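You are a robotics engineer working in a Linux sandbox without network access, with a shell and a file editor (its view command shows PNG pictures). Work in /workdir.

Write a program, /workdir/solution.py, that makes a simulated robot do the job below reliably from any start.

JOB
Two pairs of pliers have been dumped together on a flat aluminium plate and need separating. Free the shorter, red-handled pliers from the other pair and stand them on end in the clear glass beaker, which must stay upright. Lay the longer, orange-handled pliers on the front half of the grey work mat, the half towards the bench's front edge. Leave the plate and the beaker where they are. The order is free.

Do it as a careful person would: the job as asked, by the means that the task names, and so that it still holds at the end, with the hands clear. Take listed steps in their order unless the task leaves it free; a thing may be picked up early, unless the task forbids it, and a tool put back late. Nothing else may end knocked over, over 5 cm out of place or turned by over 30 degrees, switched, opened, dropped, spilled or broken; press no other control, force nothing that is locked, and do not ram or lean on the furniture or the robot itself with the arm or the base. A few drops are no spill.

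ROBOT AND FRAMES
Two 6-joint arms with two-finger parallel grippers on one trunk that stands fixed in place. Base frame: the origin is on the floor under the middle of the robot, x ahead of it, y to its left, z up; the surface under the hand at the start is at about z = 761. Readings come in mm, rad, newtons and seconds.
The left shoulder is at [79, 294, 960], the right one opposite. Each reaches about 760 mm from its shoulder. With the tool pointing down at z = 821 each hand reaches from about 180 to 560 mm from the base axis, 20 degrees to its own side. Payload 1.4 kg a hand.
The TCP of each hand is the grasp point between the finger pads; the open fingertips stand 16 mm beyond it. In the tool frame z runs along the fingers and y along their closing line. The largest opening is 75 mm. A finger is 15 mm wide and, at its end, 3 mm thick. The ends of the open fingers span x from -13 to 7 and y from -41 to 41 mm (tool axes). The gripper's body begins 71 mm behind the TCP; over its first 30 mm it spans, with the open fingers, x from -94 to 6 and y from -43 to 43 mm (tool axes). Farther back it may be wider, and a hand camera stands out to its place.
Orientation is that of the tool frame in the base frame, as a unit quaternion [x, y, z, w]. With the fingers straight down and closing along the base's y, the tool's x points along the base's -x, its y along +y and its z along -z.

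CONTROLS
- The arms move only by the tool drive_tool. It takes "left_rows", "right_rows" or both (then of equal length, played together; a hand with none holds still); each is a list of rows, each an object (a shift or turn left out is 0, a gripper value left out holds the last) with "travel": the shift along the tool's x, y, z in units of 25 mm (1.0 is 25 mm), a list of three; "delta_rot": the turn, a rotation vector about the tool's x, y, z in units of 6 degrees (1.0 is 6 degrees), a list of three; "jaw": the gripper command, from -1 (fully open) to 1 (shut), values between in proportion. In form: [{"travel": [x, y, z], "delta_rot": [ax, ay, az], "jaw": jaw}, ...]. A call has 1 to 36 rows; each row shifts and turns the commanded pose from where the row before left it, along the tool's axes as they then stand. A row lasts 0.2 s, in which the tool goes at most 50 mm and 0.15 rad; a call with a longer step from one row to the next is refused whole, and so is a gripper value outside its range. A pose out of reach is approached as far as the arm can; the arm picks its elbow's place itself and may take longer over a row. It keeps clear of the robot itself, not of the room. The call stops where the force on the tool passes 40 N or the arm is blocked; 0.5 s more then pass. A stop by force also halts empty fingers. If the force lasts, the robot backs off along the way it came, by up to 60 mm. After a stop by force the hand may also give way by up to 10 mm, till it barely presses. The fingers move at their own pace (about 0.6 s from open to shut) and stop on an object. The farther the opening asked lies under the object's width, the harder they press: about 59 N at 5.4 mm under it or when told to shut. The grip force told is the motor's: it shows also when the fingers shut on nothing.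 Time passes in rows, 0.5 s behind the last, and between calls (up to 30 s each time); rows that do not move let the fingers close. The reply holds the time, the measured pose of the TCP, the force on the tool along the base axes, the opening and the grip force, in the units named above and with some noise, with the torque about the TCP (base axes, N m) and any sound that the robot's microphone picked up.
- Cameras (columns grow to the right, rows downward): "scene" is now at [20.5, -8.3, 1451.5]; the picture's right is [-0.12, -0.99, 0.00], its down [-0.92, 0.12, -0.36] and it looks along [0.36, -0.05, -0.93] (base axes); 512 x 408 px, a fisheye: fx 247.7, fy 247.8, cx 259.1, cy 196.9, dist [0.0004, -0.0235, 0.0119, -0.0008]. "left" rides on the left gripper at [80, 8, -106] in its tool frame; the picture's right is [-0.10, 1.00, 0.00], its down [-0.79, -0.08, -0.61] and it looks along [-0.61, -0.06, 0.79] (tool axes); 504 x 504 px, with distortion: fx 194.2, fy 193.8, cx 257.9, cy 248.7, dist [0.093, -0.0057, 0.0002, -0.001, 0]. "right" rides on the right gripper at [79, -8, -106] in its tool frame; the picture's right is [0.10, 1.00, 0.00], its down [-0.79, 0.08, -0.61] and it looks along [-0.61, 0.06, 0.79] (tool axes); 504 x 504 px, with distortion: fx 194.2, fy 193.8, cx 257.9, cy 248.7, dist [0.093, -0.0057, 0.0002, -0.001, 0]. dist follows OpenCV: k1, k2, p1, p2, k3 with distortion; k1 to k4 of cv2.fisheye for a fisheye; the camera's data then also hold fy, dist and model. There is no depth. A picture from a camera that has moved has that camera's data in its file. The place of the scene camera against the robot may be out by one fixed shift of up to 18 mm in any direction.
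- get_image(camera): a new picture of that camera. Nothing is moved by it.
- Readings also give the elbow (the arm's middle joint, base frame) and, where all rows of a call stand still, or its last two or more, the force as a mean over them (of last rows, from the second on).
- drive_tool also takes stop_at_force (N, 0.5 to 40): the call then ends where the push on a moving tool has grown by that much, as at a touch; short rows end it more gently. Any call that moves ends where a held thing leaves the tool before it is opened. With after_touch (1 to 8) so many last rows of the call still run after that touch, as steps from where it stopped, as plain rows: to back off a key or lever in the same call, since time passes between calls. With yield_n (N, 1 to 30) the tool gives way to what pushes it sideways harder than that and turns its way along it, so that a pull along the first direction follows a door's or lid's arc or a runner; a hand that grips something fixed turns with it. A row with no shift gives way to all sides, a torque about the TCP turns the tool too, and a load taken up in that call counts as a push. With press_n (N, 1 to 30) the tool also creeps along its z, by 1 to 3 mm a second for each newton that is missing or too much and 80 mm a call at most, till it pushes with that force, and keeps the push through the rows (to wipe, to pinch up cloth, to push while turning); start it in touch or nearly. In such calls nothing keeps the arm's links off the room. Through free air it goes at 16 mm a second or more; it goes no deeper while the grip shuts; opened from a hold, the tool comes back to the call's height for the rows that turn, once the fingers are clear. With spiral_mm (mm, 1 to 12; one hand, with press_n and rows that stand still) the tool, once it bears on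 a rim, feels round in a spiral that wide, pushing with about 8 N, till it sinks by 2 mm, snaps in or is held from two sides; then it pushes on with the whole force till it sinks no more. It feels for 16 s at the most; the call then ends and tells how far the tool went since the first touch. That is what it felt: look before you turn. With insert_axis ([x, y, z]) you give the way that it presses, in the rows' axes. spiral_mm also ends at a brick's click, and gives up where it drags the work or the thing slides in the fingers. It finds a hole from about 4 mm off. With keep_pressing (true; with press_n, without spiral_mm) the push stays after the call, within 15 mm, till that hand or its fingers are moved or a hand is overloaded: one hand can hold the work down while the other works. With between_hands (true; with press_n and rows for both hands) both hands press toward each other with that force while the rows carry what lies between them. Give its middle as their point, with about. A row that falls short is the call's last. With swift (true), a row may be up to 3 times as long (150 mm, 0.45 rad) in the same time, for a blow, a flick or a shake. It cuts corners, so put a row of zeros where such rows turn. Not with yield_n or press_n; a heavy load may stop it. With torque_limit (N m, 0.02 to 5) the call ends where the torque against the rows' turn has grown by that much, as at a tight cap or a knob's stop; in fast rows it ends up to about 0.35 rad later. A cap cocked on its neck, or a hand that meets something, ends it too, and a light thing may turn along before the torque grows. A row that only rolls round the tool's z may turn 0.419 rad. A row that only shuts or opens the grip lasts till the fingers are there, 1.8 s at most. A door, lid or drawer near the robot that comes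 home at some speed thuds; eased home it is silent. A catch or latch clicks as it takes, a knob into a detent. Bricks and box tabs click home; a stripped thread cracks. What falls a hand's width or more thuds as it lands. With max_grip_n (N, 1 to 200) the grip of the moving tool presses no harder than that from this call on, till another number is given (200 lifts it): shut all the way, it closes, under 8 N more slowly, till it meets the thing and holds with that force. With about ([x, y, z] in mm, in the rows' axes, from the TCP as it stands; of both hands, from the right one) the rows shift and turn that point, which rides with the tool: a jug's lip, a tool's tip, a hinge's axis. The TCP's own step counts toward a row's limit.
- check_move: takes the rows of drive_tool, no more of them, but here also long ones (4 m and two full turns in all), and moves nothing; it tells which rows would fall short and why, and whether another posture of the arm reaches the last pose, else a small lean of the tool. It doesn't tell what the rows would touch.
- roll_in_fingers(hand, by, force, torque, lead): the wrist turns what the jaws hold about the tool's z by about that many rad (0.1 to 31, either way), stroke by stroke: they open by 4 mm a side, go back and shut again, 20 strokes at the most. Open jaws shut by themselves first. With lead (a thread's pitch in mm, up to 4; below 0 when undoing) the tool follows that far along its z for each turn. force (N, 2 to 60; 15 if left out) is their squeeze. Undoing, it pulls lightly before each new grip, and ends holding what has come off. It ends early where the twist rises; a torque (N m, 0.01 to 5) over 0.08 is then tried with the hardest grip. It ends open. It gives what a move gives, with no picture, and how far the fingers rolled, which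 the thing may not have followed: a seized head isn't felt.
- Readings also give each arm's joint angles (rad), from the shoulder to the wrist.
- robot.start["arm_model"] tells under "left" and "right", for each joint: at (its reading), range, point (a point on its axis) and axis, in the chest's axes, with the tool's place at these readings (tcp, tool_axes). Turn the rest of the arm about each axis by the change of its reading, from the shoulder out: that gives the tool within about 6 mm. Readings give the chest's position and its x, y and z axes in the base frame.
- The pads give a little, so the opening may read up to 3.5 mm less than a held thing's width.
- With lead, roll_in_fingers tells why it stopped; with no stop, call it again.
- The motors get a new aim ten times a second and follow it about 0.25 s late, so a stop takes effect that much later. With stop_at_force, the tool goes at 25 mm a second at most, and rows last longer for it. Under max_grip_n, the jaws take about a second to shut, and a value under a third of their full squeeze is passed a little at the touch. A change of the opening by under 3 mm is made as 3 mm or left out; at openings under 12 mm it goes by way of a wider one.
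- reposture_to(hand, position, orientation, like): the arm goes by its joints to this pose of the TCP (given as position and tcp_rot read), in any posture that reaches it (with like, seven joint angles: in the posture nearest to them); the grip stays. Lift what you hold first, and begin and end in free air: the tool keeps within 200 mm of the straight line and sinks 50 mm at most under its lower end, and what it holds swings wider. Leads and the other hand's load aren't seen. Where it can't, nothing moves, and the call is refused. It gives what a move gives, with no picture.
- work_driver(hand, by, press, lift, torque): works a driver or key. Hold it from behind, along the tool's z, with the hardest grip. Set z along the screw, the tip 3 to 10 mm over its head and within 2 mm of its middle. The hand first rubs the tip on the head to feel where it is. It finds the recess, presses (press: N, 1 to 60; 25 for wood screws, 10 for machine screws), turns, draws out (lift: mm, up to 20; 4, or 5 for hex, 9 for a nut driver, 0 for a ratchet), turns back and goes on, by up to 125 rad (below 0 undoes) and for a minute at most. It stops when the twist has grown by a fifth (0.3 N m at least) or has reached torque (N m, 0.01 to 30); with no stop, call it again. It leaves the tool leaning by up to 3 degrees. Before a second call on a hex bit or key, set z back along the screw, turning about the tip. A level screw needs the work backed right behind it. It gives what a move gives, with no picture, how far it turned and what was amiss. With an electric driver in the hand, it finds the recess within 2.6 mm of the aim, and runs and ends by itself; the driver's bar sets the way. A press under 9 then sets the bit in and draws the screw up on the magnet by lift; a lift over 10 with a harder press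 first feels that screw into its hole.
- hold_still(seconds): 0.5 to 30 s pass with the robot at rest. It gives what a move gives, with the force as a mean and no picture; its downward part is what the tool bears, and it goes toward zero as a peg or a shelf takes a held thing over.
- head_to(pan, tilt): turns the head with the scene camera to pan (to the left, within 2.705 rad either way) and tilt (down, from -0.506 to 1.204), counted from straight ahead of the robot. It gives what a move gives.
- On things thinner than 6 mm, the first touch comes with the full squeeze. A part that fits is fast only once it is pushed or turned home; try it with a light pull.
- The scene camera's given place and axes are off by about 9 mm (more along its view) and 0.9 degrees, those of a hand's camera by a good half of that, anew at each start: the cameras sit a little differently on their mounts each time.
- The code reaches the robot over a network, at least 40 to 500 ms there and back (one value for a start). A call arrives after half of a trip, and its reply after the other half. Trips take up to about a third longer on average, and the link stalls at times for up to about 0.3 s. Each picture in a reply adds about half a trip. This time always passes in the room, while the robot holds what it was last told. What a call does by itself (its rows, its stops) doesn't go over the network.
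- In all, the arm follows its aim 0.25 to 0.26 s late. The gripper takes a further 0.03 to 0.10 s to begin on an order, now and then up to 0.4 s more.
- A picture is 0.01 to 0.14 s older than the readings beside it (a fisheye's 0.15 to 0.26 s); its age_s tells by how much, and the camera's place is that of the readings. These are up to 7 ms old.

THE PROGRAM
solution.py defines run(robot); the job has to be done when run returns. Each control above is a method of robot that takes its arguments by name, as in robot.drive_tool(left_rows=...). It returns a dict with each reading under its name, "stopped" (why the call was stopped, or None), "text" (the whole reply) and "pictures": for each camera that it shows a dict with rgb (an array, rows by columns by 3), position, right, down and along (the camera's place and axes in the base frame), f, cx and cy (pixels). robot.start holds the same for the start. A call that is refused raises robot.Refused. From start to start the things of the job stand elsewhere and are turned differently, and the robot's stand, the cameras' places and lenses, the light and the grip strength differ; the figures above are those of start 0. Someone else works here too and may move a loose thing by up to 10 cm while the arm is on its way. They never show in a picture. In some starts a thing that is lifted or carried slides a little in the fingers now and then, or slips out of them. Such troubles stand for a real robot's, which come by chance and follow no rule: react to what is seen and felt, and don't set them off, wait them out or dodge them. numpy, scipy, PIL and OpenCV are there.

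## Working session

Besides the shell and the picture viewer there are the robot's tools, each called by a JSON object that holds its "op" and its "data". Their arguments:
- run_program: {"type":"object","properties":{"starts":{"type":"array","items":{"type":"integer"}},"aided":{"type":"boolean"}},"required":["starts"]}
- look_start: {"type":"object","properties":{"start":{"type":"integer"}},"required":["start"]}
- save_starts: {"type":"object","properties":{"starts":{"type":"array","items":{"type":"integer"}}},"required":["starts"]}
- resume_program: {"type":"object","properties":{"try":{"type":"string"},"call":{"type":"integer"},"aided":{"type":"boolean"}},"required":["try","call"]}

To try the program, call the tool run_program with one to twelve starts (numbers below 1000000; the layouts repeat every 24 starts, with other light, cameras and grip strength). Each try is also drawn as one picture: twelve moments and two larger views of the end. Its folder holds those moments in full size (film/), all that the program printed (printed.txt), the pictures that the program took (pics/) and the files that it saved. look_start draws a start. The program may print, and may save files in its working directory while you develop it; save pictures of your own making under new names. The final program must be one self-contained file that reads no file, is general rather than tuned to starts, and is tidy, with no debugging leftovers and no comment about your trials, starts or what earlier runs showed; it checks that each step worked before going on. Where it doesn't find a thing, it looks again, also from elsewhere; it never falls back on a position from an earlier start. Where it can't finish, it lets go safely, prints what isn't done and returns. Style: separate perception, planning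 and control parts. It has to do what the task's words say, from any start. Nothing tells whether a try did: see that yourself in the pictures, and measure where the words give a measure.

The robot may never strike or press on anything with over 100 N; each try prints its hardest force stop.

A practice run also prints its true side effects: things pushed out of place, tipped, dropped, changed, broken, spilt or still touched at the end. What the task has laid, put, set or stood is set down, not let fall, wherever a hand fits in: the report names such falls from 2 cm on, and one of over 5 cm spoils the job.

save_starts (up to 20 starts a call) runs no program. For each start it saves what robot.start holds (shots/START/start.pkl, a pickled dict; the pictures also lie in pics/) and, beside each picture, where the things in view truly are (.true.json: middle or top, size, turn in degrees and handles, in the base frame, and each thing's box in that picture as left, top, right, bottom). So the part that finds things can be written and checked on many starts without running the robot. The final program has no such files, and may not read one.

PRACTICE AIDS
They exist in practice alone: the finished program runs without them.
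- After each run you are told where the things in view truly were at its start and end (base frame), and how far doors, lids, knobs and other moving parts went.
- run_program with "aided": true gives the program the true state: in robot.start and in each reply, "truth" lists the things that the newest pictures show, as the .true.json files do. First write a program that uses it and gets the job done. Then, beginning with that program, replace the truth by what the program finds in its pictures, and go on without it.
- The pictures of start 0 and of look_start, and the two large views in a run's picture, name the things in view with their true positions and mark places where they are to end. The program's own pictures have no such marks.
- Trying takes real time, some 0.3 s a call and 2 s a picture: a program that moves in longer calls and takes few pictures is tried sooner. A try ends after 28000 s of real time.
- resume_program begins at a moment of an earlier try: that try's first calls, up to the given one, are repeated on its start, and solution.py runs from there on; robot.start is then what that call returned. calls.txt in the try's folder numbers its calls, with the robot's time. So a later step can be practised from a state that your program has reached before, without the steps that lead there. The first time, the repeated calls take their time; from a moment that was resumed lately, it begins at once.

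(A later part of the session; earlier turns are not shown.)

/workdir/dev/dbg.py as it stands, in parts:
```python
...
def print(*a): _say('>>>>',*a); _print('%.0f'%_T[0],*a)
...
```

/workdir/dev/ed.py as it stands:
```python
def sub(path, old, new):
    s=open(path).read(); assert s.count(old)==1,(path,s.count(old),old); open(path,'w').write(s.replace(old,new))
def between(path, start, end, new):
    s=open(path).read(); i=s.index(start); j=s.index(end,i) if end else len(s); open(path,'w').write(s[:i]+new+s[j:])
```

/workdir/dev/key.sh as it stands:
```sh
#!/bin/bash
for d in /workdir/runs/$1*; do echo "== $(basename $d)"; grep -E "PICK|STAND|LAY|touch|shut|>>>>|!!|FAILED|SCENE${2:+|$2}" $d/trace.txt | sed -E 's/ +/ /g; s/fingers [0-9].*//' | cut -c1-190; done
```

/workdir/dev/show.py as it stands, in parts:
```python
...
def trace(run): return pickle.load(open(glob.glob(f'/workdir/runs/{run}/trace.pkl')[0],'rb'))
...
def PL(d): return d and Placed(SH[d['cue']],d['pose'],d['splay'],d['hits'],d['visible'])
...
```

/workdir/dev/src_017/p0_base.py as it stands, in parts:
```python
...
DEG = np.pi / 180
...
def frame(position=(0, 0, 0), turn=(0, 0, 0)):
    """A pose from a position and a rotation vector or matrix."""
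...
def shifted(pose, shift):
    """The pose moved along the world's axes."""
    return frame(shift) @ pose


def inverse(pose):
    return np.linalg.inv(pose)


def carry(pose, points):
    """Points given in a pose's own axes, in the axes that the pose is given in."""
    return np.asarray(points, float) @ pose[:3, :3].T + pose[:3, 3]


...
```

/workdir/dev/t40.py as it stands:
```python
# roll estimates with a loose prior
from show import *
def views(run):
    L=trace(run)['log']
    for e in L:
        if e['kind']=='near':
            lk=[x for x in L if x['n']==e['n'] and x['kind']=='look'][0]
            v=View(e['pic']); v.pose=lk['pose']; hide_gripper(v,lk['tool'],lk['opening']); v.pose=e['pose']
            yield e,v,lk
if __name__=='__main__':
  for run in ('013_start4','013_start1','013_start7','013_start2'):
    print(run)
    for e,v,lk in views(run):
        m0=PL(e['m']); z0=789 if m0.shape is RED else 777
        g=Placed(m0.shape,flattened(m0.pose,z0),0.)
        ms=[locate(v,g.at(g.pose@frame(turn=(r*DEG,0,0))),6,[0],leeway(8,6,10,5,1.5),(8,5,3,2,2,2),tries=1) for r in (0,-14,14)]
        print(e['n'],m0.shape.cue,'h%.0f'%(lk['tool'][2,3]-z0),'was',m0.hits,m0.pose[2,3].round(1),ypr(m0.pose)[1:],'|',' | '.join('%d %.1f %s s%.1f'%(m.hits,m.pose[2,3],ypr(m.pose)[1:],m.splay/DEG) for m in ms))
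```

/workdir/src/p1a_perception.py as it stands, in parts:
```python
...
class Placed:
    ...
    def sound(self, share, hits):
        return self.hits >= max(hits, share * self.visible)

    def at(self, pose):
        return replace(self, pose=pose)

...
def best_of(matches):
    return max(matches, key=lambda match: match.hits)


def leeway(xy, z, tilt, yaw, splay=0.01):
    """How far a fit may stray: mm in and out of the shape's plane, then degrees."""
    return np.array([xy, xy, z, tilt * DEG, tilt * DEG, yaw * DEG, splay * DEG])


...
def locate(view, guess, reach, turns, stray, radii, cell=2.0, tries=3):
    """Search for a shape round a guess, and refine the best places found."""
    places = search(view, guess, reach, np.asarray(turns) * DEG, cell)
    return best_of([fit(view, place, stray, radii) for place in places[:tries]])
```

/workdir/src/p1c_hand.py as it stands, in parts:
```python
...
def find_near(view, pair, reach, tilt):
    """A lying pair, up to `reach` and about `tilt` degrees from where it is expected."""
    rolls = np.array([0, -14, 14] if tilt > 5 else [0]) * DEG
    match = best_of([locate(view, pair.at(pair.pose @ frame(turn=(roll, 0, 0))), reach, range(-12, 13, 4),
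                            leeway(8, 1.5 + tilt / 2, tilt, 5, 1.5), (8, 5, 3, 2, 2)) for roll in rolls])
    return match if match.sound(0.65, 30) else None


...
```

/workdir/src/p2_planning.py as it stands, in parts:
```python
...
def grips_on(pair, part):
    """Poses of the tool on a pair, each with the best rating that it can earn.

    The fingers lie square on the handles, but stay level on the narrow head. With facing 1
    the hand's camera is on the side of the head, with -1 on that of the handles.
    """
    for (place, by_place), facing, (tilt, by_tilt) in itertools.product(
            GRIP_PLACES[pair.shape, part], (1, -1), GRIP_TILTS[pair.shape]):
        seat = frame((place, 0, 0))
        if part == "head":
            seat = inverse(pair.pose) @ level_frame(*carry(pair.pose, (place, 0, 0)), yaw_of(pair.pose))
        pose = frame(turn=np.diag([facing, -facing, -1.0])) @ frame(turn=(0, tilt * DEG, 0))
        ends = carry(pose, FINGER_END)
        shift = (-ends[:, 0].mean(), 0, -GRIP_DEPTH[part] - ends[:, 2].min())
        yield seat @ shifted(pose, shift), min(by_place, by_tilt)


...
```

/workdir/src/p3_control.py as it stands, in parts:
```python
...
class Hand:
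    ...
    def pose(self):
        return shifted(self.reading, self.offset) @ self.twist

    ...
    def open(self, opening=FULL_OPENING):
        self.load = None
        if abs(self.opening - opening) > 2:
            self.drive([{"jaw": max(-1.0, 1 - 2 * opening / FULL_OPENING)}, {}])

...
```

```bash
cd /workdir/dev && cat > t49.py <<'EOF'
from t40 import *
import sys
for run in sys.argv[1:]:
    print(run); L=trace(run)['log']; tr={e['n']:e['truth'] for e in L if e['kind']=='truth'}
    for e,v,lk in views(run):
        if e['reach']!=40 or e['m']['cue']!='red' or e['pair']['pose'][2,3]<780: continue
        g=PL(e['pair']); out=[]
        for st in (leeway(8,6.5,10,5,1.5),np.array([8,8,5,10*DEG,3*DEG,5*DEG,1.5*DEG])):
            ms=[locate(v,g.at(g.pose@frame(turn=(r*DEG,0,0))),40,range(-12,13,4),st,(8,5,3,2,2)) for r in (0,-14,14)]
            out.append(' '.join('%d/%d z%.0f p%.0f r%.0f|'%(m.hits,m.visible,m.pose[2,3],*ypr(m.pose)[1:]) for m in ms))
        eye=carry(inverse(g.pose),v.eye)
        print(e['n'],'eye',eye.round(),'\n    ',out[0],'\n    ',out[1])
EOF
time python t49.py 018_start17 018_start11 018_start6 | head -100
```

```text
018_start17
4 eye [126. -10. 253.] 
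     81/94 z782 p-2 r-2| 81/92 z784 p-0 r-9| 84/94 z782 p-13 r25| 
     81/94 z784 p-2 r-2| 81/92 z785 p-1 r-9| 82/94 z782 p-3 r4|
9 eye [120. -12. 242.] 
     86/94 z781 p-0 r-1| 84/92 z781 p0 r-4| 90/94 z779 p-10 r24| 
     86/94 z782 p-1 r-2| 84/92 z783 p-1 r-4| 87/94 z781 p-3 r6|
14 eye [120.  -9. 242.] 
     86/94 z782 p-1 r0| 84/94 z783 p1 r-6| 91/94 z780 p-7 r24| 
     86/94 z783 p-1 r-1| 85/94 z784 p-0 r-6| 87/94 z780 p-6 r22|
18 eye [119.  -9. 244.] 
     86/94 z782 p-1 r-0| 84/94 z783 p0 r-6| 90/94 z780 p-10 r23| 
     86/94 z783 p-1 r-1| 84/94 z784 p-1 r-6| 87/94 z782 p-2 r5|
24 eye [105.  -7. 244.] 
     76/84 z783 p-3 r8| 74/84 z780 p-4 r-10| 78/86 z782 p-4 r12| 
     76/84 z785 p-2 r9| 74/84 z783 p-2 r-7| 75/84 z784 p-1 r13|
29 eye [122.  -4. 245.] 
     87/94 z785 p-4 r3| 81/94 z785 p-3 r-6| 91/94 z783 p-11 r23| 
     86/94 z784 p-2 r2| 81/94 z785 p-1 r-6| 87/94 z783 p-4 r10|
33 eye [101.  -9. 244.] 
     76/84 z783 p-3 r9| 75/86 z781 p-3 r-8| 80/86 z781 p-4 r13| 
     76/84 z785 p-2 r10| 74/85 z781 p-2 r-10| 77/84 z784 p-1 r10|
37 eye [ 63.  -8. 222.] 
     68/70 z787 p-4 r4| 68/70 z786 p-4 r-5| 71/72 z786 p-6 r15| 
     68/70 z787 p-2 r3| 68/70 z787 p-2 r-5| 69/70 z787 p-3 r12|
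38 eye [137.  54. 234.] 
     93/94 z790 p-6 r14| 93/94 z790 p-5 r13| 93/94 z791 p-6 r15| 
     93/94 z790 p-6 r14| 93/94 z790 p-5 r13| 93/94 z790 p-6 r15|
43 eye [127. -15. 241.] 
     93/94 z785 p-2 r15| 93/94 z784 p-2 r13| 94/94 z785 p-2 r16| 
     94/94 z785 p-2 r15| 94/94 z785 p-3 r13| 94/94 z785 p-2 r16|
48 eye [115.   4. 240.] 
     93/94 z784 p-9 r11| 92/94 z783 p-9 r9| 94/94 z785 p-9 r14| 
     94/94 z782 p-6 r13| 93/94 z782 p-7 r8| 93/94 z783 p-7 r14|
53 eye [125.  -9. 246.] 
     87/94 z780 p-16 r11| 82/94 z784 p-11 r-5| 87/94 z780 p-16 r12| 
     75/94 z782 p-7 r-10| 73/94 z784 p-7 r-14| 78/94 z785 p-7 r4|
59 eye [126. -29. 241.] 
     89/94 z783 p-1 r12| 87/94 z787 p2 r-5| 92/94 z781 p-4 r23| 
     90/94 z787 p0 r2| 86/94 z786 p1 r1| 93/94 z782 p-3 r23|
018_start11
4 eye [154.   3. 248.] 
     92/94 z791 p-1 r3| 92/94 z790 p-1 r2| 92/94 z791 p-1 r3| 
     92/94 z790 p-1 r3| 92/94 z790 p-1 r2| 92/94 z790 p-1 r3|
10 eye [134. -20. 251.] 
     94/94 z789 p-0 r0| 94/94 z789 p-0 r-1| 94/94 z789 p-0 r1| 
     94/94 z789 p-1 r0| 94/94 z790 p-1 r-1| 94/94 z789 p-1 r1|
16 eye [139.   6. 248.] 
     94/94 z786 p-4 r15| 94/94 z786 p-4 r14| 94/94 z787 p-4 r16| 
     94/94 z786 p-3 r15| 94/94 z785 p-3 r14| 94/94 z786 p-3 r16|
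018_start6
4 eye [ 12.   6. 230.] 
     76/76 z783 p-5 r4| 77/77 z784 p-5 r-4| 78/78 z783 p-7 r10| 
     76/76 z785 p-3 r3| 76/76 z785 p-3 r-3| 76/76 z784 p-3 r8|
10 eye [ 21.   8. 222.] 
     77/77 z784 p-8 r-3| 78/78 z784 p-7 r-5| 79/79 z783 p-9 r6| 
     76/76 z784 p-4 r-3| 77/77 z785 p-4 r-3| 76/76 z784 p-3 r2|
16 eye [ 19.  18. 224.] 
     82/84 z786 p-9 r-2| 82/83 z787 p-8 r-16| 83/84 z788 p-11 r6| 
     75/81 z789 p-3 r-5| 78/82 z788 p-4 r-12| 77/81 z787 p-3 r2|
21 eye [-29.   1. 211.] 
     68/78 z789 p-7 r-5| 73/79 z790 p-11 r-15| 67/79 z789 p-7 r3| 
     67/80 z790 p-3 r-4| 66/78 z790 p-3 r-8| 65/80 z791 p-2 r5|
real	0m14.173s
user	0m13.029s
sys	0m0.359s
```

```bash
cd /workdir && for d in runs/015* runs/016* runs/017* ; do echo -n "$(basename $d): "; grep -E " near " $d/trace.txt | grep -v FAILED | awk 'NR<=5' | sed -E 's/.* near +([0-9]+\/[0-9]+) +\[ *([-0-9.]+) +([-0-9.]+) +([-0-9.]+) *\] +\[ *([-0-9.]+) +([-0-9.]+) +([-0-9.]+) *\].*/\1 z\4 p\6 r\7 |/' | tr '\n' ' '; echo; done; dev/key.sh 018_start11 near | cut -c1-130 | sed -n 1,60p
```

```text
015_start16: 94/94 z786.6 p-1.6 r6.3 | 93/94 z788.7 p-1.8 r9.2 | 93/94 z789.7 p-2.7 r9. | 93/94 z789.8 p-3.4 r8. | 89/94 z775.6 p-0.4 r0. | 
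015_start2: 94/94 z784.8 p-2.4 r5.4 | 93/94 z786.2 p-2.5 r6.5 | 93/94 z787. p-2. r9.3 | 93/94 z788.6 p-3.5 r7.9 | 84/94 z775.2 p-0.5 r-0. | 
015_start3: 94/94 z788. p-2. r6.2 | 94/94 z789.4 p-2.7 r8. | 93/94 z790. p-2.5 r9.1 | 93/94 z790.5 p-3.4 r7.7 | 85/94 z775.9 p-0.4 r0.1 | 
015_start4: 94/94 z789.8 p-3. r7. | 94/94 z789.9 p-4.1 r7.4 | 93/94 z789.5 p-3.7 r9.3 | 93/94 z789.3 p-3.4 r9.1 | 89/90 z776.2 p-0.1 r-0. | 
016_start11: 94/94 z787.6 p-1.2 r8.3 | 94/94 z788.8 p-2.4 r7.4 | 94/94 z790. p-2.8 r8.9 | 93/94 z789.7 p-3.2 r9.1 | 93/94 z776.9 p-5.8 r-0.8 | 
016_start12: 85/85 z785.2 p-2.1 r5.4 | 93/94 z788.1 p-1.1 r8.9 | 94/94 z789.6 p-3.9 r6.7 | 93/94 z788.8 p-2.9 r8.9 | 92/94 z775.6 p-0.4 r0. | 
016_start17: 94/94 z786.1 p-2.8 r6.1 | 93/94 z789.2 p-2.8 r6.6 | 93/94 z788.6 p-3.8 r9.9 | 92/91 z789.4 p-5.4 r5.9 | 90/94 z775.2 p-0.5 r-0. | 
016_start22: 94/94 z789.2 p-1.3 r4.7 | 93/94 z790. p-1.8 r8.6 | 94/94 z790.9 p-3. r8.3 | 93/94 z790.6 p-3.3 r7. | 86/94 z776.4 p-0.2 r-0. | 
016_start5: 93/94 z787.3 p-2.5 r6.6 | 94/94 z789.1 p-1.1 r9.4 | 94/94 z789.9 p-3.3 r8.3 | 91/94 z790.1 p-3.4 r7. | 92/94 z776.1 p-0.4 r-0.1 | 
016_start7: 94/94 z788.9 p-2.6 r4.3 | 93/94 z790.6 p-2.8 r9.4 | 93/94 z789.8 p-4.2 r7.6 | 93/94 z789.9 p-3.7 r8.4 | 92/94 z775.3 p-0.6 r0. | 
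017_start11: 94/94 z788. p-0.8 r7.7 | 37/36 z776.3 p-1. r-0.1 | 94/94 z789.2 p-2.1 r8. | 94/94 z789.8 p-2.7 r8.7 | 93/93 z790.3 p-4.1 r7.8 | 
017_start17: 94/94 z785. p-2.5 r6.2 | 40/39 z774.8 p-1.3 r-0.6 | 94/94 z788.1 p-2.5 r7.1 | 93/94 z789. p-3.4 r6.9 | 90/94 z787.9 p-3.5 r11. | 
017_start6: 94/94 z786.6 p-0. r8.5 | 37/36 z776.1 p-0.9 r-0.3 | 94/94 z788.8 p-2.9 r7.1 | 93/94 z789.1 p-2.3 r9.8 | 93/94 z790.3 p-3.6 r7.9 | 
== 018_start11
 8.3 #3 SCENE plate [418. 116.1] rim [ 442.1 -111.1] stands False {'orange': [421, 156, 776, -90, 0, 70], 'red': [429, 157, 788, -
 8.3 PICK red ['handles', 'finish'] ('0.83', 'left', 12, 1, 25, -4.8, 75)
 8.3 PICK red ['handles', 'put_aside'] ('0.89', 'left', 12, 1, 12, -4.5, 75)
 8.3 PICK red ['head', 'put_aside'] ('0.90', 'left', 96, 1, 24, 0.1, 70)
 19.0 #4 near 92/94 [430.2 154.7 790.6] [-92.1 -0.7 2.6] splay 0.2
 19.0 #4 near FAILED 27/27 [420.6 148.6 775.8] [-90.8 -1.1 -0.1] splay 0.2
 19.0 PICK red ['handles', 'finish'] ('0.80', 'left', 12, 1, 30, -5.8, 75)
 19.0 PICK red ['handles', 'put_aside'] ('0.95', 'left', 12, -1, 20, -5.0, 75)
 19.0 PICK red ['head', 'put_aside'] ('0.90', 'left', 96, 1, 24, 0.6, 69)
 23.9 #5 plate FAILED 39/43
 23.9 #5 near 64/72 [425. 154.2 791. ] [-91.5 -2.9 4.6] splay 0.1
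 26.2 #6 near 35/52 [425.6 154.5 790.2] [-91.5 -2.4 5.9] splay -0.2
 28.3 #7 near 31/46 [427.1 156. 788.9] [-92.3 -0.7 6.3] splay -0.1
 31.0 shut 24.4 
 34.8 #8 held FAILED 2/6 change [ 17.6 2.3 -15.4] [ 3.6 -13.7 -0.8] grip at [77.3 -6.4 10.4] splay -0.0
 34.8 #8 held FAILED 5/8 change [ 32.3 3. -30.5] [ 0.1 -26.1 -1.3] grip at [77.2 -1.7 24.3] splay 0.1
 42.4 >>>> Setback: induced.
 48.1 #9 SCENE plate [417.9 116.2] rim [ 442.4 -110.7] stands False {'orange': [420, 156, 776, -91, 0, 80], 'red': [429, 164, 788,
 48.1 PICK red ['handles', 'finish'] ('0.84', 'left', 4, 1, 25, -5.2, 75)
 48.1 PICK red ['handles', 'put_aside'] ('0.84', 'left', 4, 1, 25, -5.2, 75)
 48.1 PICK red ['head', 'put_aside'] ('0.62', 'left', 96, 1, 24, -0.0, 41)
 57.0 #10 near 94/94 [427.5 162.4 789.1] [-82.3 -0.3 0.2] splay 0.3
 57.0 #10 near FAILED 26/24 [418.9 155.6 776.4] [-91.2 -1. -0.2] splay 0.4
 57.0 PICK red ['handles', 'finish'] ('1.00', 'left', 12, 1, 25, -4.8, 75)
 57.0 PICK red ['handles', 'put_aside'] ('1.00', 'left', 12, 1, 25, -4.8, 75)
 57.0 PICK red ['head', 'put_aside'] ('0.54', 'left', 96, 1, 25, 0.0, 69)
 62.1 #11 near 57/67 [429.7 162.5 788.8] [-82.5 0.9 -0.3] splay 0.4
 66.7 #12 near 40/54 [427.9 163.3 787.7] [-81.7 0.9 -1.2] splay 0.4
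 71.2 #13 near 31/46 [426.9 164.6 786.5] [-81.7 0.4 -2. ] splay 0.7
 77.1 shut 25.1 
 80.9 #14 held FAILED 2/11 change [ 46. 3.1 -25. ] [ 5.6 -43.3 -4.8] grip at [60.1 -7.4 -3.8] splay -0.0
 80.9 #14 held FAILED 4/16 change [16.9 -4.1 14.3] [-2.2 10.3 -1.9] grip at [63.6 25.6 20.3] splay 0.0
 88.5 >>>> Setback: induced.
 94.2 #15 SCENE plate [418. 115.7] rim [ 442.4 -110.8] stands False {'orange': [420, 155, 776, -89, 0, 85], 'red': [429, 148, 788,
 94.2 PICK red ['handles', 'finish'] ('0.71', 'left', 4, 1, 25, -3.8, 75)
 94.2 PICK red ['handles', 'put_aside'] ('0.82', 'left', 12, -1, 12, -4.0, 75)
 94.2 PICK red ['head', 'put_aside'] ('0.90', 'left', 96, 1, 24, 0.2, 70)
103.1 #16 near 94/94 [430.2 146.2 786.2] [-89.3 -3.6 15.1] splay 0.2
103.1 #16 near 33/36 [419.2 147.8 776. ] [-89.8 -0.7 -0.5] splay 0.1
103.1 PICK red ['handles', 'finish'] None
103.1 PICK red ['handles', 'put_aside'] ('0.50', 'left', 30, 1, -10, -7.3, 75)
103.1 PICK red ['head', 'put_aside'] ('0.90', 'left', 96, 1, 21, 3.6, 69)
107.1 #17 near 68/76 [432.1 143.4 789.7] [-89.4 -5.1 14.4] splay 0.1
111.7 #18 plate FAILED 38/40
111.7 #18 near 37/55 [427.9 144.4 788.8] [-89.6 -5.5 16.3] splay -0.0
113.8 #19 plate FAILED 38/41
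113.8 #19 near 32/47 [426.8 146.7 786.2] [-88. -4. 15.1] splay -0.2
118.5 shut 25.2 
122.3 #20 held FAILED 3/10 change [ 5.5 -6.4 -40.7] [ 7.2 -23.4 -1.4] grip at [101.1 -1.4 14.2] splay -0.0
122.3 #20 held FAILED 0/3 change [14. -4. -0.] [0. 0. 0.] grip at [86.1 12.2 28.1] splay -0.0
122.3 LAY 1.05 (array([341.4, 300.4, 769. ]), array([-105., 0., 0.]))
126.4 #21 held FAILED 4/10 change [ 5.6 -6.5 -40.6] [ 6.8 -23.4 -1.2] grip at [100.9 -0.8 14.1] splay -0.0
128.8 #22 held FAILED 4/10 change [ 5.6 -6.3 -40.8] [ 6.6 -23. -1.1] grip at [101. -0.6 15. ] splay -0.0
131.7 #23 held FAILED 8/14 change [-11.1 -9.1 -48. ] [ 3.1 -21.7 0.3] grip at [118.7 7.1 17.7] splay -0.0
139.2 touch True lowest z 768.0 ypr [-104.5 -0.6 0.2] lag [3.1 0.5 5.5]
139.2 #24 held FAILED 11/25 change [ -3.8 -6.9 -47.1] [ 2.8 -28.9 2. ] grip at [113.1 5.8 5.5] splay -0.1
149.3 #25 SCENE plate [417.7 116.2] rim [ 442.3 -110.8] stands False {'orange': [419, 156, 776, -88, 1, 94], 'red': [352, 336, 769
149.3 PICK red ['handles', 'finish'] ('1.02', 'left', 12, 1, 25, 0.0, 74)
157.0 #26 near 94/94 [352.6 337.2 765.8] [-104.7 -0.3 -0. ] splay 0.2
```

```bash
cd /workdir && cat > /tmp/e4.py <<'EOF'
exec(open('dev/ed.py').read())
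P0='src/p0_base.py'; P1='src/p1a_perception.py'; PC='src/p1c_hand.py'; P2='src/p2_planning.py'; P3='src/p3_control.py'
between(PC,'    rolls = np.array([0, -14, 14]','    return match if match.sound(0.65, 30)','''    stray = leeway(8, 1.5 + tilt / 2, tilt, 5, 1.5)
    stray[4] = min(tilt, 4) * DEG  # a pair rolls far more readily than it pitches
    match = best_of([locate(view, pair.at(pair.pose @ frame(turn=(roll * DEG, 0, 0))), reach,
                            range(-12, 13, 4), stray, (8, 5, 3, 2, 2))
                     for roll in ((0, -14, 14) if tilt > 5 else (0,))])
''')
sub(P2,'''        yield seat @ shifted(pose, shift), min(by_place, by_tilt)
''','''        by_sight = 0.25 if part == "head" and facing == 1 else 2.0  # the handles are out of view
        yield seat @ shifted(pose, shift), min(by_place, by_tilt, by_sight)
''')
EOF
python /tmp/e4.py && src/build.sh dev && (cd dev && python t46.py | tail -8); dev/key.sh 018_start11 near | cut -c1-130 | sed -n 61,75p
```

```text
1698 solution.py
4 0.76 (12, 1, 30, 'y-5.5') 74.8553538322677
4 0.90 (12, 1, 30, 'y-5.0') 74.8553538322677
7 0.65 (12, 1, 25, 'y-5.8') 74.86109573224056
7 0.76 (4, 1, 25, 'y-5.8') 74.99833409311759
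11 0.67 (12, 1, 25, 'y-5.2') 74.80329461971985
11 0.69 (12, 1, 25, 'y-4.8') 74.80329461971985
  poor (np.float64(0.11717923908694086), True, False) [ 3.1 26.9  8.7] [  8.1   4.6 -25.6] 0.0
[0.26, 0.3, 0.49, 0.63, 0.94] (array([0., 1.]), array([51, 29])) 0.5625
157.0 PICK red ['handles', 'finish'] ('1.02', 'left', 12, 1, 25, 0.0, 75)
159.4 #27 near FAILED 15/93 [354.5 320.4 768.6] [-122.2 0. -0. ] splay -0.4
159.4 >>>> Setback: the red pliers are not where they were.
166.3 #28 SCENE plate [417.8 116.1] rim [ 442.3 -110.8] stands False {'orange': [419, 156, 776, -88, 1, 94], 'red': [389, 366, 769
166.3 PICK red ['handles', 'finish'] ('0.55', 'left', 12, 1, 12, 0.0, 75)
172.6 #29 near 94/94 [392.1 367.2 765.5] [-138.1 -0.7 -0. ] splay 1.1
172.6 PICK red ['handles', 'finish'] ('0.63', 'left', 12, 1, 20, 0.0, 74)
174.8 #30 near 93/94 [391.7 367.5 765.6] [-138. -0.7 0. ] splay 1.1
176.4 #31 plate FAILED 38/39
176.4 #31 near 84/94 [391.2 367.6 767.2] [-137.8 -0.2 -0.3] splay 1.3
178.4 #32 plate FAILED 32/34
178.4 #32 near 92/94 [391.1 367.6 767. ] [-137.7 -0.4 0.1] splay 1.3
183.7 touch True tips z 761.2 lag [ 4.4 -0.7 11.3]
185.1 shut 53.5 
188.8 STAND 1.02 -82 dip 19
```

{"op": "run_program", "data": {"starts": [6,8,10,13,14,18,19,20]}}

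```text
start 6: the program ran to its end; ended at 254 s after 161 calls; force stops 0; side effects: none; picture: runs/019_start6/film.png
truly, at the start (base frame, mm): pliers middle [370.0, 85.0, 789.0], turned -91.0 degrees; beaker top [293.0, -127.0, 765.0], turned -137.0 degrees; water pump pliers middle [370.0, 79.0, 777.0], turned -90.0 degrees; grey work mat top [580.0, 215.0, 762.0], turned -90.0 degrees; big fan flashlight button middle [540.0, 238.0, 910.0], slid to -0.0 (shut 0.0, open 1.0); big fan flashlight middle [573.0, 228.0, 882.0], turned 73.0 degrees; lab beaker middle [294.0, -126.0, 808.0], turned -137.0 degrees; aluminium cooling plate middle [370.0, 80.0, 765.0], turned -90.0 degrees; big fan flashlight tail cap middle [574.0, 228.0, 772.0], turned 73.0 degrees; nail brush middle [510.0, -135.0, 778.0], turned -85.0 degrees; battery pack middle [570.0, 475.0, 816.0], turned 60.0 degrees; cotton swab middle [545.0, -45.0, 764.0], turned -10.0 degrees; solder spool middle [541.0, -246.0, 782.0], turned -60.0 degrees; battery cell middle [532.0, 556.0, 799.0], turned -90.0 degrees; led board middle [600.0, -35.0, 764.0], turned -90.0 degrees; solder spool middle [723.0, 109.0, 783.0], turned -113.0 degrees
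truly, at the end (base frame, mm): pliers middle [306.0, -128.0, 849.0], turned -179.0 degrees; beaker top [293.0, -127.0, 765.0], turned -137.0 degrees; water pump pliers middle [537.0, 114.0, 770.0], turned -79.0 degrees; grey work mat top [580.0, 215.0, 762.0], turned -90.0 degrees; lab beaker middle [294.0, -126.0, 808.0], turned -137.0 degrees; big fan flashlight middle [573.0, 228.0, 882.0], turned 73.0 degrees; battery pack middle [570.0, 475.0, 816.0], turned 60.0 degrees; battery cell middle [532.0, 556.0, 799.0], turned -90.0 degrees; soldering iron cord middle [543.0, -450.0, 767.0]; alcohol bottle cap middle [525.0, -685.0, 894.0], turned -80.0 degrees; cell rack middle [515.0, 590.0, 776.0], turned -90.0 degrees; solder spool middle [541.0, -246.0, 782.0], turned -60.0 degrees; battery cell middle [532.0, 624.0, 799.0], turned -20.0 degrees; alcohol bottle middle [525.0, -685.0, 830.0], turned -80.0 degrees; aluminium cooling plate middle [371.0, 80.0, 765.0], turned -90.0 degrees; soldering iron middle [644.0, -330.0, 807.0], turned 0.0 degrees
truly, parts that move: big fan flashlight button slides from 0 (shut) to 1 (open) mm: -0 at the start, -0 to -0 on the way, -0 at the end; fine tweezers arm turns from 0 (shut) to 2 (open) degrees: -0 at the start, -0 to -0 on the way, -0 at the end; big fan flashlight cooling fan turns from 0 (shut) to 360 (open) degrees: -0 at the start, -0 to -0 on the way, -0 at the end
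111 Setback: the orange pliers are not where they were.
120 Setback: no hand has a useful grip on the orange pliers.
T 254

start 8: the program ran to its end; ended at 198 s after 139 calls; force stops 0; side effects: none; picture: runs/019_start8/film.png
truly, at the start (base frame, mm): pliers middle [370.0, 35.0, 789.0], turned -91.0 degrees; beaker top [381.0, -206.0, 765.0], turned 113.0 degrees; water pump pliers middle [370.0, 29.0, 777.0], turned -90.0 degrees; grey work mat top [580.0, 165.0, 762.0], turned -90.0 degrees; lab beaker middle [382.0, -208.0, 808.0], turned 113.0 degrees; aluminium cooling plate middle [370.0, 30.0, 765.0], turned -90.0 degrees; big fan flashlight button middle [540.0, 188.0, 910.0], slid to -0.0 (shut 0.0, open 1.0); big fan flashlight middle [573.0, 178.0, 882.0], turned 73.0 degrees; nail brush middle [510.0, -185.0, 778.0], turned -85.0 degrees; cotton swab middle [545.0, -95.0, 764.0], turned -10.0 degrees; big fan flashlight tail cap middle [574.0, 178.0, 772.0], turned 73.0 degrees; solder spool middle [541.0, -296.0, 782.0], turned -60.0 degrees; cotton swab middle [592.0, -194.0, 763.0], turned 4.0 degrees; cotton swab middle [596.0, -172.0, 763.0], turned -3.0 degrees; led board middle [600.0, -85.0, 764.0], turned -90.0 degrees; fine tweezers arm middle [634.0, -104.0, 765.0], turned to -0.0 degrees (shut 0.0, open 2.0)
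truly, at the end (base frame, mm): pliers middle [394.0, -198.0, 849.0], turned -102.0 degrees; beaker top [381.0, -206.0, 765.0], turned 113.0 degrees; water pump pliers middle [532.0, 34.0, 770.0], turned 101.0 degrees; grey work mat top [580.0, 165.0, 762.0], turned -90.0 degrees; lab beaker middle [382.0, -208.0, 808.0], turned 113.0 degrees; battery cell middle [532.0, 506.0, 799.0], turned -90.0 degrees; battery pack middle [570.0, 425.0, 816.0], turned 60.0 degrees; cell rack middle [515.0, 540.0, 776.0], turned -90.0 degrees; solder spool middle [541.0, -296.0, 782.0], turned -60.0 degrees; battery cell middle [532.0, 574.0, 799.0], turned -20.0 degrees; big fan flashlight middle [573.0, 178.0, 882.0], turned 73.0 degrees; soldering iron cord middle [543.0, -500.0, 767.0]; nail brush middle [510.0, -185.0, 778.0], turned -85.0 degrees; soldering iron middle [644.0, -380.0, 807.0], turned 0.0 degrees; charger lid middle [638.0, 580.0, 871.0], turned to -0.0 degrees (shut 0.0, open 105.0); alcohol bottle cap middle [525.0, -735.0, 894.0], turned -80.0 degrees
truly, parts that move: big fan flashlight button slides from 0 (shut) to 1 (open) mm: -0 at the start, -0 to -0 on the way, -0 at the end; fine tweezers arm turns from 0 (shut) to 2 (open) degrees: -0 at the start, -0 to -0 on the way, -0 at the end; charger go key slides from 0 (shut) to 2 (open) mm: -0 at the start, -0 to -0 on the way, -0 at the end; charger lid turns from 0 (shut) to 105 (open) degrees: -0 at the start, -0 to -0 on the way, -0 at the end; big fan flashlight cooling fan turns from 0 (shut) to 360 (open) degrees: -0 at the start, -0 to -0 on the way, -0 at the end
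34 Setback: the red pliers have slipped out of the fingers.
T 198

start 10: the program ran to its end; ended at 137 s after 104 calls; force stops 0; side effects: none; picture: runs/019_start10/film.png
truly, at the start (base frame, mm): pliers middle [370.0, 85.0, 789.0], turned -91.0 degrees; beaker top [400.0, -258.0, 765.0], turned -70.0 degrees; water pump pliers middle [370.0, 79.0, 777.0], turned -90.0 degrees; grey work mat top [580.0, 215.0, 762.0], turned -90.0 degrees; aluminium cooling plate middle [370.0, 80.0, 765.0], turned -90.0 degrees; lab beaker middle [399.0, -256.0, 808.0], turned -70.0 degrees; big fan flashlight button middle [540.0, 238.0, 910.0], slid to -0.0 (shut 0.0, open 1.0); nail brush middle [510.0, -135.0, 778.0], turned -85.0 degrees; big fan flashlight middle [573.0, 228.0, 882.0], turned 73.0 degrees; solder spool middle [541.0, -246.0, 782.0], turned -60.0 degrees; cotton swab middle [545.0, -45.0, 764.0], turned -10.0 degrees; big fan flashlight tail cap middle [574.0, 228.0, 772.0], turned 73.0 degrees; cotton swab middle [592.0, -144.0, 763.0], turned 4.0 degrees; cotton swab middle [596.0, -122.0, 763.0], turned -3.0 degrees; led board middle [600.0, -35.0, 764.0], turned -90.0 degrees; fine tweezers arm middle [634.0, -54.0, 765.0], turned to -0.0 degrees (shut 0.0, open 2.0)
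truly, at the end (base frame, mm): pliers middle [406.0, -245.0, 849.0], turned -88.0 degrees; beaker top [400.0, -258.0, 765.0], turned -70.0 degrees; water pump pliers middle [523.0, 313.0, 770.0], turned -91.0 degrees; grey work mat top [580.0, 215.0, 762.0], turned -90.0 degrees; lab beaker middle [400.0, -257.0, 808.0], turned -70.0 degrees; big fan flashlight middle [573.0, 228.0, 882.0], turned 73.0 degrees; battery pack middle [570.0, 475.0, 816.0], turned 60.0 degrees; battery cell middle [532.0, 556.0, 799.0], turned -90.0 degrees; soldering iron cord middle [543.0, -450.0, 767.0]; alcohol bottle cap middle [525.0, -685.0, 894.0], turned -80.0 degrees; cell rack middle [515.0, 590.0, 776.0], turned -90.0 degrees; battery cell middle [532.0, 624.0, 799.0], turned -20.0 degrees; solder spool middle [541.0, -246.0, 782.0], turned -60.0 degrees; alcohol bottle middle [525.0, -685.0, 830.0], turned -80.0 degrees; soldering iron middle [644.0, -330.0, 807.0], turned 0.0 degrees; aluminium cooling plate middle [370.0, 80.0, 765.0], turned -90.0 degrees
truly, parts that move: big fan flashlight button slides from 0 (shut) to 1 (open) mm: -0 at the start, -0 to -0 on the way, -0 at the end; fine tweezers arm turns from 0 (shut) to 2 (open) degrees: -0 at the start, -0 to -0 on the way, -0 at the end; big fan flashlight cooling fan turns from 0 (shut) to 360 (open) degrees: -0 at the start, -0 to -0 on the way, -0 at the end; charger lid turns from 0 (shut) to 105 (open) degrees: -0 at the start, -0 to -0 on the way, -0 at the end; black tweezers arm turns from 0 (shut) to 4 (open) degrees: -0 at the start, -0 to -0 on the way, -0 at the end
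T 137

start 13: the program ran to its end; ended at 140 s after 96 calls; force stops 0; side effects: none; picture: runs/019_start13/film.png
truly, at the start (base frame, mm): pliers middle [370.0, 85.0, 789.0], turned -91.0 degrees; water pump pliers middle [370.0, 79.0, 777.0], turned -90.0 degrees; grey work mat top [580.0, 215.0, 762.0], turned -90.0 degrees; big fan flashlight button middle [540.0, 238.0, 910.0], slid to -0.0 (shut 0.0, open 1.0); aluminium cooling plate middle [370.0, 80.0, 765.0], turned -90.0 degrees; big fan flashlight middle [573.0, 228.0, 882.0], turned 73.0 degrees; lab beaker middle [356.0, -254.0, 808.0], turned 32.0 degrees; nail brush middle [510.0, -135.0, 778.0], turned -85.0 degrees; big fan flashlight tail cap middle [574.0, 228.0, 772.0], turned 73.0 degrees; cotton swab middle [545.0, -45.0, 764.0], turned -10.0 degrees; solder spool middle [541.0, -246.0, 782.0], turned -60.0 degrees; cotton swab middle [592.0, -144.0, 763.0], turned 4.0 degrees; cotton swab middle [596.0, -122.0, 763.0], turned -3.0 degrees; led board middle [600.0, -35.0, 764.0], turned -90.0 degrees; battery pack middle [570.0, 475.0, 816.0], turned 60.0 degrees; fine tweezers arm middle [634.0, -54.0, 765.0], turned to -0.0 degrees (shut 0.0, open 2.0)
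truly, at the end (base frame, mm): pliers middle [369.0, -244.0, 851.0], turned -88.0 degrees; water pump pliers middle [521.0, 305.0, 770.0], turned -86.0 degrees; grey work mat top [580.0, 215.0, 762.0], turned -90.0 degrees; lab beaker middle [357.0, -255.0, 808.0], turned 32.0 degrees; big fan flashlight middle [574.0, 228.0, 882.0], turned 73.0 degrees; battery pack middle [570.0, 475.0, 816.0], turned 60.0 degrees; battery cell middle [532.0, 556.0, 799.0], turned -90.0 degrees; soldering iron cord middle [543.0, -450.0, 767.0]; alcohol bottle cap middle [525.0, -685.0, 894.0], turned -80.0 degrees; cell rack middle [515.0, 590.0, 776.0], turned -90.0 degrees; solder spool middle [541.0, -246.0, 782.0], turned -60.0 degrees; battery cell middle [532.0, 624.0, 799.0], turned -20.0 degrees; aluminium cooling plate middle [370.0, 80.0, 765.0], turned -90.0 degrees; alcohol bottle middle [525.0, -685.0, 830.0], turned -80.0 degrees; soldering iron middle [644.0, -330.0, 807.0], turned 0.0 degrees; big fan flashlight tail cap middle [574.0, 228.0, 772.0], turned 73.0 degrees
truly, parts that move: big fan flashlight button slides from 0 (shut) to 1 (open) mm: -0 at the start, -0 to -0 on the way, -0 at the end; fine tweezers arm turns from 0 (shut) to 2 (open) degrees: -0 at the start, -0 to -0 on the way, -0 at the end; big fan flashlight cooling fan turns from 0 (shut) to 360 (open) degrees: -0 at the start, -0 to -0 on the way, -0 at the end; charger lid turns from 0 (shut) to 105 (open) degrees: -0 at the start, -0 to -0 on the way, -0 at the end; black tweezers arm turns from 0 (shut) to 4 (open) degrees: -0 at the start, -0 to -0 on the way, -0 at the end
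132 Setback: the orange pliers have slipped out of the fingers.
T 140

start 14: the program ran to its end; ended at 177 s after 103 calls; force stops 0; side effects: none; picture: runs/019_start14/film.png
truly, at the start (base frame, mm): pliers middle [320.0, 85.0, 789.0], turned -91.0 degrees; beaker top [348.0, -168.0, 765.0], turned -152.0 degrees; water pump pliers middle [320.0, 79.0, 777.0], turned -90.0 degrees; grey work mat top [530.0, 215.0, 762.0], turned -90.0 degrees; lab beaker middle [350.0, -167.0, 808.0], turned -152.0 degrees; big fan flashlight cooling fan middle [487.0, 239.0, 940.0], turned to -0.0 degrees (shut 0.0, open 360.0); big fan flashlight button middle [490.0, 238.0, 910.0], slid to -0.0 (shut 0.0, open 1.0); nail brush middle [460.0, -135.0, 778.0], turned -85.0 degrees; big fan flashlight middle [523.0, 228.0, 882.0], turned 73.0 degrees; aluminium cooling plate middle [320.0, 80.0, 765.0], turned -90.0 degrees; cotton swab middle [495.0, -45.0, 764.0], turned -10.0 degrees; solder spool middle [491.0, -246.0, 782.0], turned -60.0 degrees; cotton swab middle [542.0, -144.0, 763.0], turned 4.0 degrees; cotton swab middle [546.0, -122.0, 763.0], turned -3.0 degrees; led board middle [550.0, -35.0, 764.0], turned -90.0 degrees; fine tweezers arm middle [584.0, -54.0, 765.0], turned to -0.0 degrees (shut 0.0, open 2.0)
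truly, at the end (base frame, mm): pliers middle [358.0, -160.0, 849.0], turned -108.0 degrees; beaker top [350.0, -172.0, 765.0], turned -152.0 degrees; water pump pliers middle [470.0, 185.0, 770.0], turned 92.0 degrees; grey work mat top [530.0, 215.0, 762.0], turned -90.0 degrees; big fan flashlight middle [523.0, 228.0, 882.0], turned 73.0 degrees; battery pack middle [520.0, 475.0, 816.0], turned 60.0 degrees; lab beaker middle [352.0, -171.0, 808.0], turned -152.0 degrees; battery cell middle [482.0, 556.0, 799.0], turned -90.0 degrees; soldering iron cord middle [493.0, -450.0, 767.0]; alcohol bottle cap middle [475.0, -685.0, 894.0], turned -80.0 degrees; cell rack middle [465.0, 590.0, 776.0], turned -90.0 degrees; solder spool middle [491.0, -246.0, 782.0], turned -60.0 degrees; battery cell middle [482.0, 624.0, 799.0], turned -20.0 degrees; soldering iron middle [594.0, -330.0, 807.0], turned 0.0 degrees; alcohol bottle middle [475.0, -685.0, 830.0], turned -80.0 degrees; solder station heat dial middle [579.0, -511.0, 795.0], turned to -120.0 degrees (shut -120.0, open 120.0)
truly, parts that move: big fan flashlight cooling fan turns from 0 (shut) to 360 (open) degrees: -0 at the start, -0 to -0 on the way, -0 at the end; big fan flashlight button slides from 0 (shut) to 1 (open) mm: -0 at the start, -0 to -0 on the way, -0 at the end; fine tweezers arm turns from 0 (shut) to 2 (open) degrees: -0 at the start, -0 to -0 on the way, -0 at the end; solder station heat dial turns from -120 (shut) to 120 (open) degrees: -120 at the start, -120 to -120 on the way, -120 at the end; charger lid turns from 0 (shut) to 105 (open) degrees: -0 at the start, -0 to -0 on the way, -0 at the end
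T 176

start 18: the program ran to its end; ended at 195 s after 117 calls; force stops 0; side effects: none; picture: runs/019_start18/film.png
truly, at the start (base frame, mm): pliers middle [370.0, 85.0, 789.0], turned -91.0 degrees; beaker top [338.0, -186.0, 765.0], turned 27.0 degrees; water pump pliers middle [370.0, 79.0, 777.0], turned -90.0 degrees; grey work mat top [580.0, 215.0, 762.0], turned -90.0 degrees; lab beaker middle [336.0, -187.0, 808.0], turned 27.0 degrees; big fan flashlight cooling fan middle [537.0, 239.0, 940.0], turned to -0.0 degrees (shut 0.0, open 360.0); big fan flashlight button middle [540.0, 238.0, 910.0], slid to -0.0 (shut 0.0, open 1.0); big fan flashlight middle [573.0, 228.0, 882.0], turned 73.0 degrees; aluminium cooling plate middle [370.0, 80.0, 765.0], turned -90.0 degrees; nail brush middle [510.0, -135.0, 778.0], turned -85.0 degrees; cotton swab middle [545.0, -45.0, 764.0], turned -10.0 degrees; solder spool middle [541.0, -246.0, 782.0], turned -60.0 degrees; big fan flashlight tail cap middle [574.0, 228.0, 772.0], turned 73.0 degrees; cotton swab middle [592.0, -144.0, 763.0], turned 4.0 degrees; cotton swab middle [596.0, -122.0, 763.0], turned -3.0 degrees; led board middle [600.0, -35.0, 764.0], turned -90.0 degrees
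truly, at the end (base frame, mm): pliers middle [350.0, -180.0, 850.0], turned -139.0 degrees; beaker top [338.0, -188.0, 765.0], turned 27.0 degrees; water pump pliers middle [520.0, 153.0, 770.0], turned 92.0 degrees; grey work mat top [580.0, 215.0, 762.0], turned -90.0 degrees; lab beaker middle [337.0, -189.0, 808.0], turned 27.0 degrees; big fan flashlight middle [573.0, 228.0, 882.0], turned 73.0 degrees; battery pack middle [570.0, 475.0, 816.0], turned 60.0 degrees; battery cell middle [532.0, 556.0, 799.0], turned -90.0 degrees; soldering iron cord middle [543.0, -450.0, 767.0]; cell rack middle [515.0, 590.0, 776.0], turned -90.0 degrees; solder spool middle [541.0, -246.0, 782.0], turned -60.0 degrees; battery cell middle [532.0, 624.0, 799.0], turned -20.0 degrees; soldering iron middle [644.0, -330.0, 807.0], turned 0.0 degrees; alcohol bottle middle [525.0, -685.0, 830.0], turned -80.0 degrees; aluminium cooling plate middle [371.0, 80.0, 765.0], turned -90.0 degrees
truly, parts that move: big fan flashlight cooling fan turns from 0 (shut) to 360 (open) degrees: -0 at the start, -0 to -0 on the way, -0 at the end; big fan flashlight button slides from 0 (shut) to 1 (open) mm: -0 at the start, -0 to -0 on the way, -0 at the end; fine tweezers arm turns from 0 (shut) to 2 (open) degrees: -0 at the start, -0 to -0 on the way, -0 at the end
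T 195

start 19: the program ran to its end; ended at 269 s after 181 calls; force stops 0; side effects: none; picture: runs/019_start19/film.png
truly, at the start (base frame, mm): pliers middle [320.0, 135.0, 789.0], turned -91.0 degrees; beaker top [291.0, -134.0, 765.0], turned 101.0 degrees; water pump pliers middle [320.0, 129.0, 777.0], turned -90.0 degrees; grey work mat top [530.0, 265.0, 762.0], turned -90.0 degrees; lab beaker middle [291.0, -136.0, 808.0], turned 101.0 degrees; big fan flashlight cooling fan middle [487.0, 289.0, 940.0], turned to -0.0 degrees (shut 0.0, open 360.0); big fan flashlight button middle [490.0, 288.0, 910.0], slid to -0.0 (shut 0.0, open 1.0); nail brush middle [460.0, -85.0, 778.0], turned -85.0 degrees; big fan flashlight middle [523.0, 278.0, 882.0], turned 73.0 degrees; solder spool middle [491.0, -196.0, 782.0], turned -60.0 degrees; cotton swab middle [495.0, 5.0, 764.0], turned -10.0 degrees; aluminium cooling plate middle [320.0, 130.0, 765.0], turned -90.0 degrees; cotton swab middle [542.0, -94.0, 763.0], turned 4.0 degrees; cotton swab middle [546.0, -72.0, 763.0], turned -3.0 degrees; led board middle [550.0, 15.0, 764.0], turned -90.0 degrees; big fan flashlight tail cap middle [524.0, 278.0, 772.0], turned 73.0 degrees
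truly, at the end (base frame, mm): pliers middle [306.0, -135.0, 851.0], turned -172.0 degrees; beaker top [291.0, -134.0, 765.0], turned 101.0 degrees; water pump pliers middle [469.0, 213.0, 770.0], turned 92.0 degrees; grey work mat top [530.0, 265.0, 762.0], turned -90.0 degrees; big fan flashlight middle [523.0, 278.0, 882.0], turned 73.0 degrees; alcohol bottle cap middle [475.0, -635.0, 894.0], turned -80.0 degrees; lab beaker middle [291.0, -136.0, 808.0], turned 101.0 degrees; soldering iron cord middle [493.0, -400.0, 767.0]; battery pack middle [520.0, 525.0, 816.0], turned 60.0 degrees; battery cell middle [482.0, 606.0, 799.0], turned -90.0 degrees; alcohol bottle middle [475.0, -635.0, 830.0], turned -80.0 degrees; aluminium cooling plate middle [320.0, 130.0, 765.0], turned -90.0 degrees; big fan flashlight tail cap middle [524.0, 278.0, 772.0], turned 73.0 degrees; solder spool middle [491.0, -196.0, 782.0], turned -60.0 degrees; soldering iron middle [594.0, -280.0, 807.0], turned 0.0 degrees; cell rack middle [465.0, 640.0, 776.0], turned -90.0 degrees
truly, parts that move: big fan flashlight cooling fan turns from 0 (shut) to 360 (open) degrees: -0 at the start, -0 to -0 on the way, -0 at the end; big fan flashlight button slides from 0 (shut) to 1 (open) mm: -0 at the start, -0 to -0 on the way, -0 at the end; solder station heat dial turns from -120 (shut) to 120 (open) degrees: -120 at the start, -120 to -120 on the way, -120 at the end; fine tweezers arm turns from 0 (shut) to 2 (open) degrees: -0 at the start, -0 to -0 on the way, -0 at the end; solder station power switch turns from -12 (shut) to 12 (open) degrees: -12 at the start, -12 to -12 on the way, -12 at the end
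35 Setback: the fingers did not shut on the red pliers alone.
T 269

start 20: the program ran to its end; ended at 150 s after 108 calls; force stops 0; side effects: none; picture: runs/019_start20/film.png
truly, at the start (base frame, mm): pliers middle [370.0, 35.0, 789.0], turned -91.0 degrees; beaker top [289.0, -189.0, 765.0], turned 118.0 degrees; water pump pliers middle [370.0, 29.0, 777.0], turned -90.0 degrees; grey work mat top [580.0, 165.0, 762.0], turned -90.0 degrees; lab beaker middle [290.0, -191.0, 808.0], turned 118.0 degrees; big fan flashlight button middle [540.0, 188.0, 910.0], slid to -0.0 (shut 0.0, open 1.0); nail brush middle [510.0, -185.0, 778.0], turned -85.0 degrees; aluminium cooling plate middle [370.0, 30.0, 765.0], turned -90.0 degrees; big fan flashlight middle [573.0, 178.0, 882.0], turned 73.0 degrees; solder spool middle [541.0, -296.0, 782.0], turned -60.0 degrees; cotton swab middle [545.0, -95.0, 764.0], turned -10.0 degrees; cotton swab middle [592.0, -194.0, 763.0], turned 4.0 degrees; cotton swab middle [596.0, -172.0, 763.0], turned -3.0 degrees; big fan flashlight tail cap middle [574.0, 178.0, 772.0], turned 73.0 degrees; led board middle [600.0, -85.0, 764.0], turned -90.0 degrees; soldering iron middle [644.0, -380.0, 807.0], turned 0.0 degrees
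truly, at the end (base frame, mm): pliers middle [303.0, -193.0, 851.0], turned -174.0 degrees; beaker top [289.0, -190.0, 765.0], turned 118.0 degrees; water pump pliers middle [537.0, 59.0, 770.0], turned -78.0 degrees; grey work mat top [580.0, 165.0, 762.0], turned -90.0 degrees; lab beaker middle [290.0, -191.0, 808.0], turned 118.0 degrees; battery cell middle [532.0, 506.0, 799.0], turned -90.0 degrees; battery pack middle [570.0, 425.0, 816.0], turned 60.0 degrees; cell rack middle [515.0, 540.0, 776.0], turned -90.0 degrees; battery cell middle [532.0, 574.0, 799.0], turned -20.0 degrees; solder spool middle [541.0, -296.0, 782.0], turned -60.0 degrees; soldering iron cord middle [543.0, -500.0, 767.0]; big fan flashlight middle [573.0, 178.0, 882.0], turned 73.0 degrees; nail brush middle [510.0, -185.0, 778.0], turned -85.0 degrees; soldering iron middle [644.0, -380.0, 807.0], turned 0.0 degrees; charger lid middle [638.0, 580.0, 871.0], turned to -0.0 degrees (shut 0.0, open 105.0)
truly, parts that move: big fan flashlight button slides from 0 (shut) to 1 (open) mm: -0 at the start, -0 to -0 on the way, -0 at the end; fine tweezers arm turns from 0 (shut) to 2 (open) degrees: -0 at the start, -0 to -0 on the way, -0 at the end; charger go key slides from 0 (shut) to 2 (open) mm: -0 at the start, -0 to -0 on the way, -0 at the end; big fan flashlight cooling fan turns from 0 (shut) to 360 (open) degrees: -0 at the start, -0 to -0 on the way, -0 at the end; charger lid turns from 0 (shut) to 105 (open) degrees: -0 at the start, -0 to -0 on the way, -0 at the end
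T 149
```

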